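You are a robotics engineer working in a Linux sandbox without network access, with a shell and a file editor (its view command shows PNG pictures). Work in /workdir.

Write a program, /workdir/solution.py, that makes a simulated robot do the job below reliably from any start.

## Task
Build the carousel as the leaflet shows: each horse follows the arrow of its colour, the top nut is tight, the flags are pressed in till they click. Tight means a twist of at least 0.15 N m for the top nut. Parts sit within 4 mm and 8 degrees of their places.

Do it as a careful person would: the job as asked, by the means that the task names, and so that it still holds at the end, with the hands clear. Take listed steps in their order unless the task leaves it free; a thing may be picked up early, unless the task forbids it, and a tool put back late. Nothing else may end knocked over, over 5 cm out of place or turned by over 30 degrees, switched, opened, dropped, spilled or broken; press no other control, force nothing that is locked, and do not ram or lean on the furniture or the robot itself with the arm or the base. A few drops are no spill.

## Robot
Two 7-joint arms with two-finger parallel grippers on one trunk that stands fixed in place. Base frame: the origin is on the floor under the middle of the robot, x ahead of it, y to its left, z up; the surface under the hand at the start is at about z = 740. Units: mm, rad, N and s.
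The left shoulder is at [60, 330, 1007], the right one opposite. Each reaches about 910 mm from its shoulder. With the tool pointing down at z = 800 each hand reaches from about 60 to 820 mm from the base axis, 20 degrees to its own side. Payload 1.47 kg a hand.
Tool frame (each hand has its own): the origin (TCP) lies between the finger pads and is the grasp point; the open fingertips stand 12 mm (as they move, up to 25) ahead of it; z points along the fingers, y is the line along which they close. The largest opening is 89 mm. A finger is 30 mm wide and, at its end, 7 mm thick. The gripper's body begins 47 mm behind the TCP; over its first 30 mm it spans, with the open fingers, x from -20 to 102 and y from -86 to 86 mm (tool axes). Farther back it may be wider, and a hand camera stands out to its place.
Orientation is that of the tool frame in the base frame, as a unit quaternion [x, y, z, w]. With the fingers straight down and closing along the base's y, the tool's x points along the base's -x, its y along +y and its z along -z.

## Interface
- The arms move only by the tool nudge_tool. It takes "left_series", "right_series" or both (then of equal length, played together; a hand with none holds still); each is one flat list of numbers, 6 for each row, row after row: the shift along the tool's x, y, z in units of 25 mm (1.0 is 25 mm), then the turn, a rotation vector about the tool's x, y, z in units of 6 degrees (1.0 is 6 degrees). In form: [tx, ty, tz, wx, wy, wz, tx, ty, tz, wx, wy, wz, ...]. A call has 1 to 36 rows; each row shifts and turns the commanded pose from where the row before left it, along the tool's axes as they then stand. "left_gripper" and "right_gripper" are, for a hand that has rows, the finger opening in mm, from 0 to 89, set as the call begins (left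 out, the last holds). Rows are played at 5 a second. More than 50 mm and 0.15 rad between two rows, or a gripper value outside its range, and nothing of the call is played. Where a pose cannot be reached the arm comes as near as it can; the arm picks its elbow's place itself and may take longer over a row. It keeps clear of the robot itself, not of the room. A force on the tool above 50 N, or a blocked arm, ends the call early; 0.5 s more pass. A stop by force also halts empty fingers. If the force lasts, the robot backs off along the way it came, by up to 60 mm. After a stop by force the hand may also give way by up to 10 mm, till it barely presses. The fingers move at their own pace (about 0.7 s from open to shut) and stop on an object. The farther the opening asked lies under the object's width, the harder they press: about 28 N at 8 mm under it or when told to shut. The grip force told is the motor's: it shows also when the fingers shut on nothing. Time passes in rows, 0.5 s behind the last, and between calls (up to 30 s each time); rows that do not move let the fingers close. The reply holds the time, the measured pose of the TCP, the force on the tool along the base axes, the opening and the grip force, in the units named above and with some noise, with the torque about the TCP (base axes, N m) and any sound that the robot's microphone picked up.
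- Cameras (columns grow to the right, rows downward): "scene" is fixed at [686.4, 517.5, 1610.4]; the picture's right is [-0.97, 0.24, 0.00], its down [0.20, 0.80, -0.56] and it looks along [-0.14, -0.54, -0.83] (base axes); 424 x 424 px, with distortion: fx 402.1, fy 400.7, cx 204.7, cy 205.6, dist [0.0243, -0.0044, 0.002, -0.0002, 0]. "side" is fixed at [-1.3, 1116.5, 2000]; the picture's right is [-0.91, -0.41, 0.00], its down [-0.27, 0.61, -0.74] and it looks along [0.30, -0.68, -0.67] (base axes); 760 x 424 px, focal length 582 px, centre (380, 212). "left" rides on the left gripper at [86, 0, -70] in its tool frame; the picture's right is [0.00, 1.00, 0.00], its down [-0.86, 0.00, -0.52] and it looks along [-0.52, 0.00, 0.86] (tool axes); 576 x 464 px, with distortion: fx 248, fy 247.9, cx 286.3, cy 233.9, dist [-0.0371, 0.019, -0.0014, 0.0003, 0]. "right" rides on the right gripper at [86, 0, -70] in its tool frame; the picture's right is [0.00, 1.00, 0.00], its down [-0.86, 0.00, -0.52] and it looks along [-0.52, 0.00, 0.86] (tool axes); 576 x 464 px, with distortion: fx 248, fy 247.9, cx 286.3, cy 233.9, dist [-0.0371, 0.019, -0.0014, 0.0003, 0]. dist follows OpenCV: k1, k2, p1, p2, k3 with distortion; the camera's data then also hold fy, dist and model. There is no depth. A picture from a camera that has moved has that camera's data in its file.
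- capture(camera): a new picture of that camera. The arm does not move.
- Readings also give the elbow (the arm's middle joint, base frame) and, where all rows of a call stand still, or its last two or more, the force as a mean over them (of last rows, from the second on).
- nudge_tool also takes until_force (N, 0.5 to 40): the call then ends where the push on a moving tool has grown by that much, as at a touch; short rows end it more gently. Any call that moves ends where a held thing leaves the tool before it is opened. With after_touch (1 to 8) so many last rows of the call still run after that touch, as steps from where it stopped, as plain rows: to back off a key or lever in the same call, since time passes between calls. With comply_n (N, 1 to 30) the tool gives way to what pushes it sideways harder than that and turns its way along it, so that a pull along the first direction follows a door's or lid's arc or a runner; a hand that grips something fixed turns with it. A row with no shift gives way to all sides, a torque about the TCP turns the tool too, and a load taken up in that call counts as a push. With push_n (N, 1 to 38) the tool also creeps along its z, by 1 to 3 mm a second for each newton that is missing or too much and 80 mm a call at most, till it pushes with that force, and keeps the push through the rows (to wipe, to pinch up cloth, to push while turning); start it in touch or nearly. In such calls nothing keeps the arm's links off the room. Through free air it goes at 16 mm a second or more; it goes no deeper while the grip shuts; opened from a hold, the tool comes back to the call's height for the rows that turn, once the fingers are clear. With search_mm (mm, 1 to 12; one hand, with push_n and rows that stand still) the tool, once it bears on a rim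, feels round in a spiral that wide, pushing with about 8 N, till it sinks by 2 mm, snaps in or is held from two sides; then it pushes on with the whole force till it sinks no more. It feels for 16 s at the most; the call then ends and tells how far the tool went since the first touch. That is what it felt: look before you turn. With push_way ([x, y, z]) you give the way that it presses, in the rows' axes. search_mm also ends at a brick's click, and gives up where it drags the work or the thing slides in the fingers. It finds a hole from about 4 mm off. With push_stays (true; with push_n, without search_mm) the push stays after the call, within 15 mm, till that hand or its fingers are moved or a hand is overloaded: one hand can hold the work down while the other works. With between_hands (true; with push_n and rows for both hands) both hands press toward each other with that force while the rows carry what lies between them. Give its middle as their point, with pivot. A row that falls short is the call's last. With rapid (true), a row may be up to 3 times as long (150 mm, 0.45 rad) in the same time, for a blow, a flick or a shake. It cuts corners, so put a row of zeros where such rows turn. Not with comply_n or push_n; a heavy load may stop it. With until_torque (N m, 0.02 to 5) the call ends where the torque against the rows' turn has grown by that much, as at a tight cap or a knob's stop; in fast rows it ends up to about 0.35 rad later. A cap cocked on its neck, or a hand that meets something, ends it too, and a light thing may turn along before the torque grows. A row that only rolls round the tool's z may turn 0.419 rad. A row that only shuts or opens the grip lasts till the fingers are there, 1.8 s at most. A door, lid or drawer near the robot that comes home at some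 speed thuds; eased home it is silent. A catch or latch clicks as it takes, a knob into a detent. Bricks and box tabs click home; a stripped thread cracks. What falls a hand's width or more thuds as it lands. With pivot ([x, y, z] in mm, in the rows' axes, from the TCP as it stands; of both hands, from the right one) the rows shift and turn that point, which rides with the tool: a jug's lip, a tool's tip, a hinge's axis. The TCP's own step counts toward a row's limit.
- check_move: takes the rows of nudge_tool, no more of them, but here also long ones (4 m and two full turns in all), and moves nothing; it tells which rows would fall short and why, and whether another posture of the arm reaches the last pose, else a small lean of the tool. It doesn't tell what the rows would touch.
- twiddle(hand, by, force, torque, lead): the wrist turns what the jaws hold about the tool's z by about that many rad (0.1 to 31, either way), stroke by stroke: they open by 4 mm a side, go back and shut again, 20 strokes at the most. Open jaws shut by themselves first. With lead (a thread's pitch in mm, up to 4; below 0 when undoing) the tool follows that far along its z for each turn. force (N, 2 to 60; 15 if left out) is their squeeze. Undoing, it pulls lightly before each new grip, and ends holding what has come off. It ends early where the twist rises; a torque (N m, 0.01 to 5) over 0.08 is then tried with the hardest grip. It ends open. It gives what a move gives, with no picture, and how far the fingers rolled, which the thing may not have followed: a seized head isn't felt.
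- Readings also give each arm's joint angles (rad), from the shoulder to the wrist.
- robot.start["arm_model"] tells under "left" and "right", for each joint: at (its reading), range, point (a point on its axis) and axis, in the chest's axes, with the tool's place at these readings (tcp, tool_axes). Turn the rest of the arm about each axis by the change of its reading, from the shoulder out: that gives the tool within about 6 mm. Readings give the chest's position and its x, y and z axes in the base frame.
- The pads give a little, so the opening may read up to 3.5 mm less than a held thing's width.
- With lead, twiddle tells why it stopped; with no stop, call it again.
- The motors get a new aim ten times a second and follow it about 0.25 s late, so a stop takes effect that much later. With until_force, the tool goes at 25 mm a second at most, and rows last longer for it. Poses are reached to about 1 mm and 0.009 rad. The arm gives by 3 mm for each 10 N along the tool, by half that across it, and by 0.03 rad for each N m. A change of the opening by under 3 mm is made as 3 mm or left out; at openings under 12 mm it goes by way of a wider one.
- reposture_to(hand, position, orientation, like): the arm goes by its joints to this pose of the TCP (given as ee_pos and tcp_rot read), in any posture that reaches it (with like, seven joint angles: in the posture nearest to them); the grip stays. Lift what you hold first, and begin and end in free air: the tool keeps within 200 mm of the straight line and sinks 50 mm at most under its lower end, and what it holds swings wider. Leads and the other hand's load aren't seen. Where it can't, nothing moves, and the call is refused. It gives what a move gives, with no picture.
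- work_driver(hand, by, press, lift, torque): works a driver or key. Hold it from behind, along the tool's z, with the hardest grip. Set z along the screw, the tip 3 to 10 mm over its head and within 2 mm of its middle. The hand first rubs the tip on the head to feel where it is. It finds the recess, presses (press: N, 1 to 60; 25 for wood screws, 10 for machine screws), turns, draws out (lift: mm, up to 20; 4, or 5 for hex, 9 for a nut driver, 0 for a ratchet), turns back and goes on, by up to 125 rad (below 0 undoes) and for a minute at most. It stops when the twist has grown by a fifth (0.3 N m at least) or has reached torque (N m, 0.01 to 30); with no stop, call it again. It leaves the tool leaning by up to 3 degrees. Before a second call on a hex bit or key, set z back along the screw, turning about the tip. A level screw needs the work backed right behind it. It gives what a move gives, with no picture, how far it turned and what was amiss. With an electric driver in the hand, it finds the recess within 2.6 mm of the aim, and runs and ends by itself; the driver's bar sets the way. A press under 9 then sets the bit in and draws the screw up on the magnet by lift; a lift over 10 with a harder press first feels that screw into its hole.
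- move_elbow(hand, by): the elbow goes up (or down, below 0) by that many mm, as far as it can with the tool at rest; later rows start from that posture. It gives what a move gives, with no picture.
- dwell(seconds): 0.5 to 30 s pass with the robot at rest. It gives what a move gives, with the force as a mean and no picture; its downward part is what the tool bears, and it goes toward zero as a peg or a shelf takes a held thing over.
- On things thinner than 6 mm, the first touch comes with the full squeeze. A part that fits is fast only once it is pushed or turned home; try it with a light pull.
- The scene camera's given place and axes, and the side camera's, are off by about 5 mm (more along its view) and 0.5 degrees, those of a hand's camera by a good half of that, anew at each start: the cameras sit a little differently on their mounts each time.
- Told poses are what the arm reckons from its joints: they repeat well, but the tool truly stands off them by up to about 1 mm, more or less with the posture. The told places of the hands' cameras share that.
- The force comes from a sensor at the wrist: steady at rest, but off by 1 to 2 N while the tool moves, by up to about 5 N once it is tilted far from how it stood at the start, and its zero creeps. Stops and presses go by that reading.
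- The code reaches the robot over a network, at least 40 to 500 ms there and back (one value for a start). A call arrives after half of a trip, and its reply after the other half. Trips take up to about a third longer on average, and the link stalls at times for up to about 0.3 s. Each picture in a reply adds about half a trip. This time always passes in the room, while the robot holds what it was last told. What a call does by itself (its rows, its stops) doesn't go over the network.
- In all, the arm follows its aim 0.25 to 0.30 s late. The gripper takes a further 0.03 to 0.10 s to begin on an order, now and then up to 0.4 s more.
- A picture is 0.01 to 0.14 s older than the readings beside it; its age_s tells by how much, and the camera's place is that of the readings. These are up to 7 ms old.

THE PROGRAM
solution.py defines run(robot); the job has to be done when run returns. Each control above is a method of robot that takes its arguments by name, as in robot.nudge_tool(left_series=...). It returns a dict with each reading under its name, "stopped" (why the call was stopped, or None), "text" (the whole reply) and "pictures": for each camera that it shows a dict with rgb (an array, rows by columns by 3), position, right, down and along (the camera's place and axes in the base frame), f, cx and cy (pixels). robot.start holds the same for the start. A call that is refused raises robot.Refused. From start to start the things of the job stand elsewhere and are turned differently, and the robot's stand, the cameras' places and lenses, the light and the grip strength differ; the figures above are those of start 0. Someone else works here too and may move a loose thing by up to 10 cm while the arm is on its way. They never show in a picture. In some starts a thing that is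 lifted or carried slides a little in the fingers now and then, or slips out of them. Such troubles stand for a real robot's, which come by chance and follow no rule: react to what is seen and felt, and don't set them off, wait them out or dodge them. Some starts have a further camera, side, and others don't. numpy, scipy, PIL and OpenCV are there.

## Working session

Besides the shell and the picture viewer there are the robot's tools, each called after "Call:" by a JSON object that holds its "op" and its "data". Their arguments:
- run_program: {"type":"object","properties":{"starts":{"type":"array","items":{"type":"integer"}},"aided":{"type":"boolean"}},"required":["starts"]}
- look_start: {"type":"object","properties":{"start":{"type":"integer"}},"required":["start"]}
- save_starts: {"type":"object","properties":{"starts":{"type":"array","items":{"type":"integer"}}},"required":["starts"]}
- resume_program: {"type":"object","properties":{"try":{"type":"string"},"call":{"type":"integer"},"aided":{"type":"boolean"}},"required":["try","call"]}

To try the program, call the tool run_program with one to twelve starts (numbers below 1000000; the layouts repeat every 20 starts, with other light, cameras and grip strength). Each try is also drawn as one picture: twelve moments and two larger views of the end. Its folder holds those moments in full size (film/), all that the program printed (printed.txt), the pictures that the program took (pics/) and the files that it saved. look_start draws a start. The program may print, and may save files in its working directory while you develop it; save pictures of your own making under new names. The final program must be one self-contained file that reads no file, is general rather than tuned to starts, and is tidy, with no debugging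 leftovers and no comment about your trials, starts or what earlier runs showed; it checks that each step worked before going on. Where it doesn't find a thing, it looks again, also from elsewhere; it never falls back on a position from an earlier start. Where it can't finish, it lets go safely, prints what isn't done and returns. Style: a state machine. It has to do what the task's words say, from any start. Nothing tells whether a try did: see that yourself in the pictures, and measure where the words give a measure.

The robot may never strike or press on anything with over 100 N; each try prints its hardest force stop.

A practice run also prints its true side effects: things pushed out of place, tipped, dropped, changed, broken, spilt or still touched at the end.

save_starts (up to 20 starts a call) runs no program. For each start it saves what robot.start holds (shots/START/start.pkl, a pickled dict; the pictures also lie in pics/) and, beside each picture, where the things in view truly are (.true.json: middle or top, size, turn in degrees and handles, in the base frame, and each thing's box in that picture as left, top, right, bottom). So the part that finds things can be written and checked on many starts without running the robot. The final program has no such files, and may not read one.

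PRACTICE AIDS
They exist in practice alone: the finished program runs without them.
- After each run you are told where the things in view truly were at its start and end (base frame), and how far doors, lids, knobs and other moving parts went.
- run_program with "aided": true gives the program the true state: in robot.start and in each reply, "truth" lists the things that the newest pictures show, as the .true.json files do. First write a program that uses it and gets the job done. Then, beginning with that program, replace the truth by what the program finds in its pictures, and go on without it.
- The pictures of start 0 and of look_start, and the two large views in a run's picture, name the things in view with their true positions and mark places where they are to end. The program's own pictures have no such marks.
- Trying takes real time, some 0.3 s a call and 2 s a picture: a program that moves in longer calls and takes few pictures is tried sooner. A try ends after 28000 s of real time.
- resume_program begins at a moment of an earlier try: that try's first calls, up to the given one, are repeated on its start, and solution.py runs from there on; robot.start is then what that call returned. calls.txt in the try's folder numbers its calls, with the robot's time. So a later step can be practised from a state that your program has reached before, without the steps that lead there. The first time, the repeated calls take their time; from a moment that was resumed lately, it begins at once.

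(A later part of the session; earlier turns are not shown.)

```bash
cd /workdir && ls -la . src dev && wc -l src/*.py && cat src/a_vision.py
```

```text
.:
total 108
drwxr-xr-x  9 agent agent  4096 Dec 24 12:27 .
drwxr-xr-x 22 root  root   4096 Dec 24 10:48 ..
drwxr-xr-x  2 agent agent  4096 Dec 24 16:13 dev
drwxr-xr-x  2 agent agent  4096 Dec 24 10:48 pics
drwxr-xr-x 40 agent agent  4096 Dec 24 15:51 runs
drwxr-xr-x 22 agent agent  4096 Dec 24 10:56 shots
-rw-r--r--  1 agent agent   610 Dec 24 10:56 show.py
-rw-r--r--  1 agent agent 68418 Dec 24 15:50 solution.py
drwxr-xr-x  2 agent agent  4096 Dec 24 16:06 src
drwxr-xr-x  3 agent agent  4096 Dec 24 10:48 start0
drwxr-xr-x  2 agent agent  4096 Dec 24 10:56 v

dev:
total 324
drwxr-xr-x 2 agent agent  4096 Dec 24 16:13 .
drwxr-xr-x 9 agent agent  4096 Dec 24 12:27 ..
-rw-r--r-- 1 agent agent 25433 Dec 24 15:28 a_vision_v2.py
-rw-r--r-- 1 agent agent  9381 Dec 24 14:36 b_arm_v1.py
-rw-r--r-- 1 agent agent  9839 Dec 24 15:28 b_arm_v2.py
-rw-r--r-- 1 agent agent 19671 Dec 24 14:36 c_job_v1.py
-rw-r--r-- 1 agent agent 24080 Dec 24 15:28 c_job_v2.py
-rw-r--r-- 1 agent agent  2567 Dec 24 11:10 cal1.py
-rw-r--r-- 1 agent agent   709 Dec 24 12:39 cal12.pkl
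-rw-r--r-- 1 agent agent   176 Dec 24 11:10 cal_r0.npy
-rw-r--r-- 1 agent agent  1143 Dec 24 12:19 col1.py
-rw-r--r-- 1 agent agent   665 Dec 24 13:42 crop.py
-rw-r--r-- 1 agent agent   662 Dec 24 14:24 d1.py
-rw-r--r-- 1 agent agent  1506 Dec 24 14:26 d2.py
-rw-r--r-- 1 agent agent  1953 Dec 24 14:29 d3.py
-rw-r--r-- 1 agent agent   717 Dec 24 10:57 e1.py
-rw-r--r-- 1 agent agent  1163 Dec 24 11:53 e10.py
-rw-r--r-- 1 agent agent  2266 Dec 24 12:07 e11.py
-rw-r--r-- 1 agent agent   845 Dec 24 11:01 e2.py
-rw-r--r-- 1 agent agent  1003 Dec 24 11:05 e3.py
-rw-r--r-- 1 agent agent  1051 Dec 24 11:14 e4.py
-rw-r--r-- 1 agent agent  1159 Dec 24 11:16 e5.py
-rw-r--r-- 1 agent agent   871 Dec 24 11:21 e6.py
-rw-r--r-- 1 agent agent   361 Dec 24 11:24 e7.py
-rw-r--r-- 1 agent agent   938 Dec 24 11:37 e8.py
-rw-r--r-- 1 agent agent  1223 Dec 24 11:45 e9.py
-rw-r--r-- 1 agent agent  2272 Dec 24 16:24 f1.py
-rw-r--r-- 1 agent agent   887 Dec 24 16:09 f2.py
-rw-r--r-- 1 agent agent   917 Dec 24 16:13 f3.py
-rw-r--r-- 1 agent agent  1337 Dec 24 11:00 geo.py
-rw-r--r-- 1 agent agent   913 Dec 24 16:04 h1.py
-rw-r--r-- 1 agent agent  1190 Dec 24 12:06 ik_t.py
-rw-r--r-- 1 agent agent   875 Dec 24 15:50 inject.py
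-rw-r--r-- 1 agent agent   776 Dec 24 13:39 lg.py
-rw-r--r-- 1 agent agent  4989 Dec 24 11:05 lib0.py
-rw-r--r-- 1 agent agent  3837 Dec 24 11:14 lib1.py
-rw-r--r-- 1 agent agent   880 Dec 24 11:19 m1.py
-rw-r--r-- 1 agent agent  1604 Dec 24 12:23 m2.py
-rw-r--r-- 1 agent agent   609 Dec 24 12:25 m3.py
-rw-r--r-- 1 agent agent   796 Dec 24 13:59 mk.py
-rw-r--r-- 1 agent agent   706 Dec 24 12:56 ov.py
-rw-r--r-- 1 agent agent   765 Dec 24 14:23 rect.py
-rw-r--r-- 1 agent agent  1516 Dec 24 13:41 sl.py
-rw-r--r-- 1 agent agent  1400 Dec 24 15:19 sm.py
-rw-r--r-- 1 agent agent  1610 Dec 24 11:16 st12.py
-rw-r--r-- 1 agent agent   354 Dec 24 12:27 t1.py
-rw-r--r-- 1 agent agent   927 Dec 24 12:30 t2.py
-rw-r--r-- 1 agent agent  1432 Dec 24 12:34 t3.py
-rw-r--r-- 1 agent agent   640 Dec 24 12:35 t4.py
-rw-r--r-- 1 agent agent  1749 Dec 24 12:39 t5.py
-rw-r--r-- 1 agent agent   737 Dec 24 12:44 t6.py
-rw-r--r-- 1 agent agent  1016 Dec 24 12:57 t7.py
-rw-r--r-- 1 agent agent  1365 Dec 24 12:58 t8.py
-rw-r--r-- 1 agent agent  6090 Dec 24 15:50 tail.py
-rw-r--r-- 1 agent agent   811 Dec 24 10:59 tile.py
-rw-r--r-- 1 agent agent  2958 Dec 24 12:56 vt.py
-rw-r--r-- 1 agent agent  1241 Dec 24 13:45 x1.py
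-rw-r--r-- 1 agent agent   784 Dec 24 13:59 x2.py
-rw-r--r-- 1 agent agent   104 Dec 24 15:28 x3.py
-rw-r--r-- 1 agent agent  2989 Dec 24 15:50 x4.py

src:
total 80
drwxr-xr-x 2 agent agent  4096 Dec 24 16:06 .
drwxr-xr-x 9 agent agent  4096 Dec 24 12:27 ..
-rw-r--r-- 1 agent agent 27670 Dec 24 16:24 a_vision.py
-rw-r--r-- 1 agent agent  7145 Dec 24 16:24 a_vision2.py
-rw-r--r-- 1 agent agent 10412 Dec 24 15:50 b_arm.py
-rw-r--r-- 1 agent agent 23494 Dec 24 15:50 c_job.py
  594 src/a_vision.py
  124 src/a_vision2.py
  226 src/b_arm.py
  518 src/c_job.py
 1462 total
"""Builds the toy carousel: column, six horses, canopy disc, roof, top nut, six flags.

Lengths are in mm, angles in degrees, forces in N. A pose is a 4 x 4 matrix in the base frame.
"""
from collections import Counter
from enum import Enum
from itertools import islice, product

import cv2
import numpy as np
from scipy.optimize import least_squares
from scipy.spatial.transform import Rotation

TABLE = 740.0
UP = np.array([0.0, 0.0, 1.0])


# ---------------------------------------------------------------- geometry

def frame(origin=(0, 0, 0), yaw=0.0):
    pose = np.eye(4)
    pose[:3, :3] = Rotation.from_euler("z", yaw, degrees=True).as_matrix()
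    pose[:3, 3] = origin
    return pose


def turned(vector):
    """A pure turn, given as a rotation vector in degrees."""
    pose = np.eye(4)
    pose[:3, :3] = Rotation.from_rotvec(np.radians(vector)).as_matrix()
    return pose


def shifted(pose, shift, turn=(0, 0, 0)):
    """The pose shifted, and turned about its own origin, along the base axes."""
    moved = turned(turn) @ pose
    moved[:3, 3] = pose[:3, 3] + shift
    return moved


def apply(pose, points):
    return np.asarray(points, float) @ pose[:3, :3].T + pose[:3, 3]


def yaw_of(pose):
    return bearing(pose[:3, 0])


def lean_of(pose):
    return float(np.degrees(np.arccos(np.clip(abs(pose[2, 2]), 0, 1))))


def wrap(angle, period=360.0):
    return (angle + period / 2) % period - period / 2


def bearing(vector):
    return float(np.degrees(np.arctan2(vector[1], vector[0])))


def apart(a, b):
    """The level distance between two poses or points."""
    a, b = (np.asarray(c)[:2, 3] if np.ndim(c) == 2 else np.asarray(c)[:2] for c in (a, b))
    return float(np.linalg.norm(a - b))


def polar(radius, angle, z=0.0):
    radius, angle, z = np.broadcast_arrays(radius, np.radians(angle), z)
    return np.stack([radius * np.cos(angle), radius * np.sin(angle), z], -1).astype(float)


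def line(a, b, count):
    return np.linspace(np.asarray(a, float), np.asarray(b, float), count)


def ramp(value, low, high):
    return np.clip((value - low) / (high - low), 0, 1)


# ---------------------------------------------------------------- pictures

WOOD = np.array([0.24, -0.39])
PAINTS = ("pink", "white", "teal")


def chroma(rgb):
    """log(red / green) and log(blue / green): the colour without its brightness."""
    logs = np.log(cv2.GaussianBlur(rgb, (0, 0), 0.7) + 4)
    return logs[..., [0, 2]] - logs[..., [1]]


def camera_axes(picture):
    return np.stack([picture[name] for name in ("right", "down", "along")], 1)


class View:
    """A picture with its camera, corrected by the camera's true seat on its mount."""

    def __init__(self, picture, mount, cast):
        self.rgb = picture["rgb"].astype(np.float32)
        self.linear = (self.rgb / 255) ** 2.2
        self.focal = np.array([picture["f"], picture.get("fy", picture["f"])])
        self.middle = np.array([picture["cx"], picture["cy"]])
        self.dist = np.array(picture.get("dist", np.zeros(5)), float)
        self.told = frame(picture["position"])
        self.told[:3, :3] = camera_axes(picture)
        self.remount(mount)
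        self.maps = self._colour_maps(cast)

    def remount(self, mount, shift=(0, 0, 0)):
        self.camera = frame(shift) @ self.told @ frame(mount[:3]) @ turned(mount[3:])
        self.eye = self.camera[:3, 3]

    def _colour_maps(self, cast):
        u, v = np.moveaxis(chroma(self.rgb) - cast.astype(np.float32), 2, 0)
        light = cv2.GaussianBlur(self.rgb.max(2), (0, 0), 0.7)
        light /= np.percentile(light, 90)
        lit = ramp(light, 0.12, 0.22)
        rough = cv2.medianBlur(self.rgb.astype(np.uint8), 21).astype(np.float32)
        contrast = np.linalg.norm(self.rgb - rough, axis=2) / (np.linalg.norm(rough, axis=2) + 20)
        maps = {
            "teal": ramp(u, -0.30, -0.52) * ramp(light, 0.06, 0.12),
            "mat": ramp(u, 0.0, -0.12) * ramp(u, -0.50, -0.36) * lit,
            "white": ramp(v, -0.38, -0.24) * ramp(u, -0.14, -0.04) * ramp(u, 0.36, 0.24)
            * ramp(light, 0.28, 0.42),
            "pink": ramp(v, -0.22, -0.08) * ramp(u, 0.25, 0.38) * ramp(u, 0.88, 0.72) * lit,
            "red": ramp(u, 0.45, 0.75) * ramp(v, 0.02, -0.08) * ramp(v, -0.7, -0.5) * lit,
            "wood": ramp(v, -0.26, -0.34) * ramp(v, -0.78, -0.62) * ramp(u, 0.0, 0.1)
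            * ramp(u, 0.55, 0.42) * lit,
            "gold": ramp(v + 0.6 * (u - 0.25), -0.56, -0.74) * ramp(u, -0.05, 0.1) * lit,
            "warmth": ramp(v + 0.6 * (u - 0.25), -0.2, -1.0) * ramp(u, -0.45, -0.2) * lit,
            "yellow": ramp(v, -0.7, -1.05) * lit,
            "dark": ramp(light, 0.36, 0.2) * ramp(np.hypot(u, v), 0.5, 0.35),
            "hole": ramp(light, 0.5, 0.3),
            "spot": ramp(contrast, 0.05, 0.25) * ramp(rough[..., 1] / (rough[..., 0] + 4), 1.2, 1.5),
        }
        maps["stripe"] = np.maximum(maps["red"], maps["white"])
        maps["paint"] = np.max([maps[colour] for colour in PAINTS], axis=0)
        return {name: image.astype(np.float32) for name, image in maps.items()}

    def project(self, points):
        local = (np.asarray(points, float) - self.eye) @ self.camera[:3, :3]
        depth = np.maximum(local[..., 2], 1e-3)
        x, y = np.clip(local[..., 0] / depth, -3, 3), np.clip(local[..., 1] / depth, -3, 3)
        k1, k2, p1, p2, k3 = self.dist
        r2 = x * x + y * y
        gain = 1 + r2 * (k1 + r2 * (k2 + r2 * k3))
        bent = np.stack([x * gain + 2 * p1 * x * y + p2 * (r2 + 2 * x * x),
                         y * gain + 2 * p2 * x * y + p1 * (r2 + 2 * y * y)], -1)
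        return bent * self.focal + self.middle

    @staticmethod
    def sample(image, pixels):
        listed = pixels.reshape(-1, 2).astype(np.float32)
        padded = np.pad(listed, ((0, 1024 - len(listed) % 1024), (0, 0))).reshape(-1, 1024, 2)
        values = cv2.remap(image, padded, None, cv2.INTER_LINEAR)
        values = values.reshape(-1, *image.shape[2:])[:len(listed)]
        return values.reshape(*pixels.shape[:-1], *image.shape[2:])

    def faces(self, points):
        """Which points lie in the part of the picture that the fingers leave free."""
        pixels = self.project(points)
        return np.all((pixels > 12) & (pixels < self.middle * [2, 1] + [-12, 28]), axis=-1)

    def shows(self, colour, points):
        """How much each point is seen in that colour, from 0 to 1."""
        return self.sample(self.maps[colour], self.project(points))

    def cast_at(self, points):
        """How far the colour of the wood at these points lies from its neutral value."""
        return np.median(self.sample(chroma(self.rgb), self.project(points)), axis=0) - WOOD

    def edges(self, curve, colour, reach):
        """Finds, next to each point of a curve, a step that has that colour on its left only.

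        Gives the points that have one, the step's pixel, its normal and its strength."""
        pixels = self.project(curve)
        along = np.gradient(pixels, axis=0)
        along /= np.linalg.norm(along, axis=1, keepdims=True) + 1e-9
        left = along[:, ::-1] * [1, -1]
        offsets = np.arange(-reach - 2, reach + 2.01, 0.5)
        across = pixels[:, None] + offsets[:, None] * left[:, None]
        profile, tint, dark = (sum(self.sample(image, across + s * along[:, None]) for s in (-0.8, 0, 0.8)) / 3
                               for image in (self.linear, self.maps[colour], self.maps["dark"]))
        step = profile[:, 4:] - profile[:, :-4] + profile[:, 3:-1] - profile[:, 1:-3]
        slope = np.linalg.norm(step, axis=2) / 2
        before, top, after = slope[:, 1:-3], slope[:, 2:-2], slope[:, 3:-1]
        strength = top / (np.linalg.norm(profile[:, 4:-4], axis=2) + 0.02)
        good = (top >= before) & (top >= after) & (strength > 0.06) & (tint[:, 8:] - tint[:, :-8] > 0.2)
        if colour != "hole":
            good &= np.maximum(dark[:, 8:], dark[:, :-8]) < 0.5
        offsets = offsets[4:-4] + 0.25 * (after - before) / np.maximum(2 * top - before - after, 1e-6)
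        best = np.arange(len(pixels)), np.argmax(good * top * np.exp(-0.5 * (offsets / reach) ** 2), axis=1)
        found = pixels + offsets[best][:, None] * left
        good = good[best] & np.all((found > 4) & (found < np.array(self.rgb.shape[1::-1]) - 5), axis=1)
        return curve[good], found[good], left[good], np.minimum(strength[best][good] / 0.3, 1)


# ---------------------------------------------------------------- the kit

def lathe(profile, count, rings=4):
    """Points and outward normals of a turned surface; the profile runs from below upward."""
    points, normals = [], []
    angles = (np.arange(count) + 0.5) * 360 / count
    for (r0, z0), (r1, z1) in zip(profile, profile[1:]):
        for share in (np.arange(rings) + 0.5) / rings:
            points.append(polar(r0 + (r1 - r0) * share, angles, z0 + (z1 - z0) * share))
            normals.append(polar(z1 - z0, angles, r0 - r1) / np.hypot(z1 - z0, r0 - r1))
    return np.concatenate(points), np.concatenate(normals)


def flat(points):
    points = np.asarray(points, float).reshape(-1, 3)
    return points, np.tile(UP, (len(points), 1))


def filled(corners, pitch):
    """Grid points inside a polygon."""
    corners = np.array(corners, np.float32)
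    axes = [np.arange(low + pitch / 2, high, pitch) for low, high in zip(corners.min(0), corners.max(0))]
    return np.array([(a, b) for a in axes[0] for b in axes[1]
                     if cv2.pointPolygonTest(corners, (float(a), float(b)), False) > 0])


def plate(corners, half_width):
    """Points throughout an upright plate with that outline in x and z."""
    layers = np.linspace(0.3 - half_width, half_width - 0.3, int(1.5 * half_width) + 1)
    return np.array([(x, y, z) for x, z in filled(corners, 1.0) for y in layers])


def spun(profile, pitch=2.0):
    """Points throughout a turned body; the profile runs from below upward."""
    rings = filled([(0, profile[0][1])] + profile + [(0, profile[-1][1])], pitch)
    return np.concatenate([arc(radius, z, 0, 180, pitch) for radius, z in rings])


def block(xs, ys, zs, pitch=4.0):
    """Points throughout a box."""
    axes = [np.linspace(low, high, int(abs(high - low) / pitch) + 2) for low, high in (xs, ys, zs)]
    return np.stack(np.meshgrid(*axes), -1).reshape(-1, 3)


def striped(points, normals, red_at):
    red = np.cos(6 * (np.arctan2(points[:, 1], points[:, 0]) - np.radians(red_at))) > 0
    return [("red", points[red], normals[red]), ("white", points[~red], normals[~red])]


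def arc(radius, z, middle, half, pitch=1.5):
    count = max(4, int(np.radians(2 * half) * radius / pitch))
    return polar(radius, middle + np.linspace(-half, half, count), z)


def drum(eye, radius, low, high, colour, pitch=1.5):
    """The near lower rim and the two sides of an upright cylinder, as seen from the eye."""
    toward = bearing(eye)
    half = np.degrees(np.arccos(min(radius / max(np.hypot(*eye[:2]), 1e-6), 0.95)))
< truncated lines 348-384 >
...n([(76, -1.5), (76, 0.5)]), spun([(4, 0), (4, self.ROD)])]))]

    def socket(self, angle):
        return frame(polar(self.RING, angle), angle)

    def outline(self, eye):
        curves = [("wood", arc(71.8, 0, 0, 179, 4))]
        for angle in range(0, 360, 60):
            socket = self.socket(angle)
            curves += [("hole", apply(socket @ frame(yaw=side), line((3.2, -1.2, 0), (3.2, 1.2, 0), 3)))
                       for side in (0, 90, 180, 270)]
            curves += [("paint", apply(socket, line((9 * s, -6 * s, 0), (9 * s, 6 * s, 0), 5))) for s in (-1, 1)]
        return curves

    def arrow(self, views, pose, angle):
        """The colour of the arrow at a socket, and 1 if it points anticlockwise, else -1."""
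        def seen(colour, points):
            points = apply(pose @ self.socket(angle), points)
            return np.median([view.shows(colour, points).mean() for view in views])

        colour = max(PAINTS, key=lambda paint: seen(paint, arc(7, 0, 0, 160, 3)))
        return colour, max((1, -1), key=lambda way: seen(colour, line((0, 14 * way, 0), (0, 16 * way, 0), 3)))


class Column(Part):
    name, period = "column", 60.0
    height, width, radius, hold = 88.0, 34.0, 17.0, 100.0
    pinches, foot, grain, stand = ((74, 34), (44, 34)), 17.0, 4.5, spun([(4, 0), (4, 14)])

    def __init__(self):
        surface = lathe([(17, 0), (17, 88), (6, 88)], 48, 6)
        self.cloud = striped(*surface, 15)
        self.core = [(colour, *lathe([(17, 0), (17, 88), (6, 88)], 11, 2)) for colour in ("red", "white")]
        self.solid = [("stripe", spun([(17, 0), (17, 88)]))]

    def outline(self, eye):
        toward = bearing(eye)
        seams = [("red" if angle % 60 else "white", polar(17, angle, np.linspace(5, 83, 12)))
                 for angle in range(0, 360, 30) if abs(wrap(angle - toward)) < 50]
        return drum(eye, 17, 0, 88, "stripe") + seams + [("stripe", arc(17, 88, toward + 180, 90))]


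class Disc(Part):
    name, period, rest = "canopy disc", 60.0, 12.0
    height, width, radius, hold = 23.0, 26.0, 76.0, 34.5
    pinches, foot, grain = ((18, 26),), 13.0, 9.0
    THICK, RING = 8.0, 64.0

    def __init__(self):
        rim = [("teal", *flat(arc(72, 8, 0, 178, 6)))]
        self.core = [("teal", *flat(arc(r, 8, 0, 165, 30))) for r in (57, 69)]
        self.cloud = rim + [("spot", *flat(polar(self.RING, np.arange(0, 360, 60), 8)))]
        plank = spun([(75, 0), (75, 8)])
        self.solid = [("teal", plank[np.hypot(*plank.T[:2]) > 40]), ("wood", spun([(13, 8), (13, 23)]))]

    def outline(self, eye):
        toward = bearing(eye)
        curves = [arc(13, 8, toward, 70)[::-1], arc(13, 23, toward + 180, 70)[::-1]]
        curves += [polar(self.RING, angle, 8) + arc(2.65, 0, 0, 168, 1)[::-1] for angle in range(0, 360, 60)]
        for angle in range(0, 360, 10):
            near = eye @ polar(1, angle) > self.radius
            curves.append(polar(69.2, angle, 0 if near else 8) + arc(6.8, 0, angle, 40, 2))
        return [("teal", curve) for curve in curves]


class Roof(Part):
    name, period = "roof", 60.0
    height, width, radius, hold = 42.0, 28.0, 50.0, 54.5
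    pinches, foot, grain = ((37, 28),), 14.0, 6.0

    def __init__(self):
        hub = [("gold", *lathe([(14, 28), (14, 42), (6, 42)], 12, 2))]
        self.cloud = striped(*lathe([(50, 1), (14, 28)], 48, 5), 45) + hub
        self.core = [(colour, *lathe([(50, 1), (20, 24)], 11, 2)) for colour in ("red", "white")] + hub
        cone = spun([(50, 0), (14, 28)])
        self.solid = [("stripe", cone[np.hypot(*cone.T[:2]) > 28]), ("gold", spun([(14, 28), (14, 42)]))]

    def outline(self, eye):
        toward = bearing(eye)
        seams = [("white" if angle % 60 else "red", line(polar(46, angle, 4), polar(18, angle, 25), 8))
                 for angle in range(0, 360, 30) if abs(wrap(angle - toward)) < 100]
        return seams + [("stripe", arc(50, 0.5, toward, 110, 2)), ("gold", arc(14, 28, toward, 70))]


class Nut(Part):
    name, period = "top nut", 0.0
    height, width, radius, hold = 34.0, 25.0, 12.5, 28.0
    pinches, foot, grain, stand = ((12, 25), (7, 25)), 12.5, 2.0, spun([(4, 0), (4, 10)])

    def __init__(self):
        profile = [(12.5, 0), (12.5, 15), (5, 20), (7.5, 26), (5, 32), (0, 34)]
        self.cloud = [("gold", *lathe(profile[:2], 24, 5)), ("gold", *lathe(profile[1:], 16, 2))]
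        self.core = [("gold", *lathe(profile, 6, 1))]
        self.solid = [("gold", spun(profile))]

    def outline(self, eye):
        middle = np.array([0, 0, 26.3])
        ray = (eye - middle) / np.linalg.norm(eye - middle)
        across = polar(1, bearing(eye) + 90)
        x, y, _ = arc(7.5, 0, 90, 80, 1).T
        ball = middle + x[:, None] * across + y[:, None] * np.cross(ray, across)
        return drum(eye, 12.5, 0, 15, "gold", 1) + [("gold", ball)]


class Horse(Part):
    """x is the way that the horse looks."""
    least = 0.4
    height, width, radius, hold, slender = 102.0, 6.0, 24.0, 99.0, True
    pinches, foot, grain = ((88, 6), (80, 6), (96, 6), (11, 6)), 3.0, 2.8
    stand = block((-40, 40), (-11, 11), (18, 18), 2)
    BODY = [(-22.5, 41), (-21, 51), (-6, 53), (-6, 45), (5.5, 45), (5.5, 53.5), (11, 68.5), (17, 64.5),
            (23, 58), (21, 55), (15, 57), (14.5, 46.5), (19.5, 41), (19, 33), (17, 33), (16, 39),
            (12, 37), (8.5, 28.5), (7, 30.5), (7, 40), (-6, 40), (-6.5, 34), (-10, 27.5), (-12, 30),
            (-13, 33.5), (-18, 29), (-19.5, 31.5), (-14, 40.5), (-15.5, 48.5), (-19, 48.5), (-20.5, 41)]

    def __init__(self, colour):
        self.colour, self.name = colour, colour + " horse"
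        saddle = [(-5.5, 45), (5.5, 45), (5.5, 53.5), (-5.5, 53.5)]
        pole = [plate([(-3, low), (3, low), (3, high), (-3, high)], 3) for low, high in ((17, 41), (52, 102))]
        self.cloud = [(colour, *flat(plate(self.BODY, 4))),
                      ("gold", *flat(np.concatenate(pole + [plate(saddle, 4.5)])))]
        self.core = [("gold", *flat(line((0, 0, 54), (0, 0, 99), 8))), (colour, *flat(arc(12, 48, 0, 165, 6)))]
        gold = np.concatenate([self.cloud[1][1], plate([(-3, 0), (3, 0), (3, 17), (-3, 17)], 3)])
        self.solid = [(colour, self.cloud[0][1]), ("gold", gold)]

    def outline(self, eye):
        near = np.sign(eye[1])

        def edge(colour, y, start, end, count):
            return colour, line((start[0], y * near, start[1]), (end[0], y * near, end[1]), count)[::int(-near)]

        rear, front = (-3 if eye[0] * way > 3 else 3 for way in (-1, 1))
        return [edge("gold", 3, (-1.5, 0), (1.5, 0), 7), edge("gold", 4.5, (-3, 45), (3, 45), 5),
                edge("gold", rear, (-3, 28), (-3, 3), 11), edge("gold", front, (3, 3), (3, 28), 11),
                edge(self.colour, -4, (-8, 52.7), (-19, 51.3), 6), edge(self.colour, -4, (22, 59), (17.5, 64), 4)]


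class Flag(Part):
    """x is the way that the pennant points."""
    name, rest, lead, least = "flag", 3.0, 7.0, 0.35
    height, width, radius, hold, slender = 45.0, 4.0, 20.0, 46.0, True
    pinches, foot, grain = ((18, 12), (14, 12)), 2.5, 1.3
    stand = block((-22, 22), (-8, 8), (8, 8), 2)
    PEG, COLLAR = 8.0, 20.0
    PENNANT = [(2, 32), (20, 38.5), (2, 45)]

    def __init__(self):
        stem = [lathe([(5.8, 8), (5.8, 20), (2, 20)], 36, 10)[0], lathe([(1.8, 20), (1.8, 45)], 10, 25)[0]]
        self.cloud = [("yellow", *flat(np.concatenate(stem + [plate(self.PENNANT, 0.6)])))]
        self.core = [("yellow", *flat(line((0, 0, 10), (0, 0, 42), 9)))]
        profile = [(2.5, 0), (2.5, 8), (6, 8), (6, 20), (2, 20), (2, 45)]
        self.solid = [("yellow", np.concatenate([spun(profile, 1.0)] + 3 * [plate(self.PENNANT, 0.6)]))]

    def outline(self, eye):
        curves = drum(eye, 6, 8, 20, "gold", 0.8) + drum(eye, 2.5, 0, 5, "gold", 0.8)[:1]
        if abs(eye[1]) > abs(eye[0]):
            low, tip, high = ((x, 0, z) for x, z in self.PENNANT[::int(-np.sign(eye[1]))])
            curves += [("gold", line(start, end, 14)[2:-2]) for start, end in ((low, tip), (tip, high))]
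            curves += drum(eye, 2, 23, 45, "gold")[1:]
        return curves


BASE, COLUMN, DISC, ROOF, NUT, FLAG = Base(), Column(), Disc(), Roof(), Nut(), Flag()
HORSES = {colour: Horse(colour) for colour in PAINTS}


# ---------------------------------------------------------------- finding parts

def in_sight(view, cloud, pose, slender):
    """The colours and points of a cloud that the view can see, with the area that each stands for."""
    groups = [(colour, apply(pose, points), normals @ pose[:3, :3].T) for colour, points, normals in cloud]
    if slender:
        points = np.concatenate([group[1] for group in groups])
        ranges = np.linalg.norm(points - view.eye, axis=1)
        order = np.argsort(ranges)
        cells = np.floor(view.project(points[order]) * ranges.mean() / view.focal / 1.5) @ [1, 10000]
        nearest = np.zeros(len(points), bool)
        nearest[order[np.unique(cells, return_index=True)[1]]] = True
        masks = np.split(nearest, np.cumsum([len(group[1]) for group in groups])[:-1])
        return [(colour, points[mask], np.ones(mask.sum())) for (colour, points, _), mask in zip(groups, masks)]
    seen = []
    for colour, points, normals in groups:
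        rays = view.eye - points
        facing = np.sum(normals * rays, 1) / np.linalg.norm(rays, axis=1)
        seen.append((colour, points[facing > 0], facing[facing > 0]))
    return seen


def likeness(view, seen, shifts):
    """For each shift: how well the picture shows the points' colours (0 to 1), and the area explained."""
    sums = np.array([view.shows(colour, points + shifts[:, None]) @ areas for colour, points, areas in seen])
    totals = np.array([areas.sum() + 1e-6 for _, _, areas in seen])[:, None]
    return np.exp(np.mean(np.log(sums / totals + 0.05), axis=0)) / 1.05, np.sum(sums - 0.4 * totals, axis=0)


def score(view, part, pose):
    return float(likeness(view, in_sight(view, part.cloud, pose, part.slender), np.zeros((1, 3)))[0][0])


def grid(reach, count):
    steps = np.linspace(-reach, reach, count)
    return np.array([(x, y, 0) for x in steps for y in steps])


def climb(views, part, pose, reach, swing):
    """The likeliest pose within that reach and swing of a pose, after its score in the first view."""
    swing = min(swing, part.period / 2)
    while True:
        shifts = grid(reach, 7)
        count = 2 * int(max(2, swing / min(15, 1 + part.period / 15))) + 1
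        turns = np.linspace(-swing, swing, count if swing else 1)
        scores = np.zeros((len(turns), len(shifts)))
        for view in views:
            for row, turn in zip(scores, turns):
                seen = in_sight(view, part.cloud, shifted(pose, 0, turn * UP), part.slender)
                row += likeness(view, seen, shifts)[int(part.slender)]
        scores -= 1e-3 * np.linalg.norm(shifts, axis=1) / reach
        turn, shift = np.unravel_index(np.argmax(scores), scores.shape)
        pose = shifted(pose, shifts[shift], turns[turn] * UP)
        if reach < 1:
            return score(views[0], part, pose), pose
        reach, swing = reach * 0.45, min(swing * 0.5, 3 * swing / count)


def search(view, part, spots, least):
    """The poses among the spots at which an upright part scores at least that, best first."""
    scores = []
    for chunk in np.array_split(spots, len(spots) // 150 + 1):
        middle = chunk.mean(0)
        scores.append(likeness(view, in_sight(view, part.core, frame(middle), False), chunk - middle)[0])
    scores, found = np.concatenate(scores), []
    for _ in range(12):
        if scores.max() < 0.25:
            break
        spot = spots[np.argmax(scores)]
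        scores[np.linalg.norm(spots - spot, axis=1) < 22] = 0
        found.append(climb([view], part, frame(spot), 6, 180))
    kept = []
    for value, pose in sorted(found, key=lambda item: -item[0]):
        if value >= least and all(apart(pose, other) > 25 for _, other in kept):
            kept.append((value, pose))
    return kept


def matches(view, outline, pose, reach):
    """Pairs the points of an outline with the edges that the picture shows next to them."""
    inverse = np.linalg.inv(pose)
    curves = outline(apply(inverse, view.eye))
    found = [view.edges(apply(pose, curve), colour, reach) for colour, curve in curves]
    points, pixels, normals, weights = (np.concatenate(column) for column in zip(*found))
    return apply(inverse, points), pixels, normals, weights


def misfit(view, pose, points, pixels, normals, weights):
    return np.sum((view.project(apply(pose, points)) - pixels) * normals, axis=1) * weights


def fit(view, outline, pose, doubt, prior=None, pivot=None):
    """Fits a pose to the picture's edges. doubt is how far it may lie from the prior: three shifts
    of the pivot and three turns about it. Gives the pose and the count of edges that agree."""
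    prior = pose if prior is None else prior
    pivot = frame(prior[:3, 3] if pivot is None else pivot)
    local = np.linalg.inv(pivot) @ prior
    doubt = np.maximum(np.array(doubt, float), 1e-3)
    start = np.linalg.inv(pivot) @ pose @ np.linalg.inv(local)
    change = np.r_[start[:3, 3], Rotation.from_matrix(start[:3, :3]).as_rotvec(degrees=True)]

    def changed(values):
        return pivot @ frame(values[:3]) @ turned(values[3:]) @ local

    agreeing = 0
    for reach in (3.0, 2.0, 1.5):
        pairs = matches(view, outline, pose, reach)
        if len(pairs[0]) < 6:
            return pose, 0
        for _ in range(5):
            errors = misfit(view, pose, *pairs)
            slopes = np.stack([misfit(view, changed(trial), *pairs) - errors
                               for trial in change + 0.01 * np.eye(6)], 1) / 0.01
            trust = 4 / (1 + (errors / (0.25 * reach)) ** 2)
            normal = slopes.T @ (trust[:, None] * slopes) + np.diag(doubt ** -2)
            change = change - np.linalg.solve(normal, slopes.T @ (trust * errors) + change / doubt ** 2)
            pose = changed(change)
        agreeing = int(np.sum(np.abs(misfit(view, pose, *pairs)) < 0.6 * pairs[3]))
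    return pose, agreeing


def calibrate(views, poses):
    """From several views of the base: the camera's seat, the base's pose and the error in pixels."""
    pairs = [matches(view, BASE.outline, pose, 1.5) for view, pose in zip(views, poses)]

    def errors(values):
        for view in views:
            view.remount(values[:6])
        pose = frame(values[6:9], values[9])
        edges = [misfit(view, pose, *pair) for view, pair in zip(views, pairs)]
        return np.concatenate(edges + [values[:3] / 10, values[3:6]])

    guess = np.r_[np.zeros(6), np.mean([pose[:3, 3] for pose in poses], 0), yaw_of(poses[0])]
    guess = least_squares(errors, guess).x
    result = least_squares(errors, guess, loss="cauchy", f_scale=0.3)
    return result.x[:6], frame(result.x[6:9], result.x[9]), float(np.median(np.abs(errors(result.x))))
```

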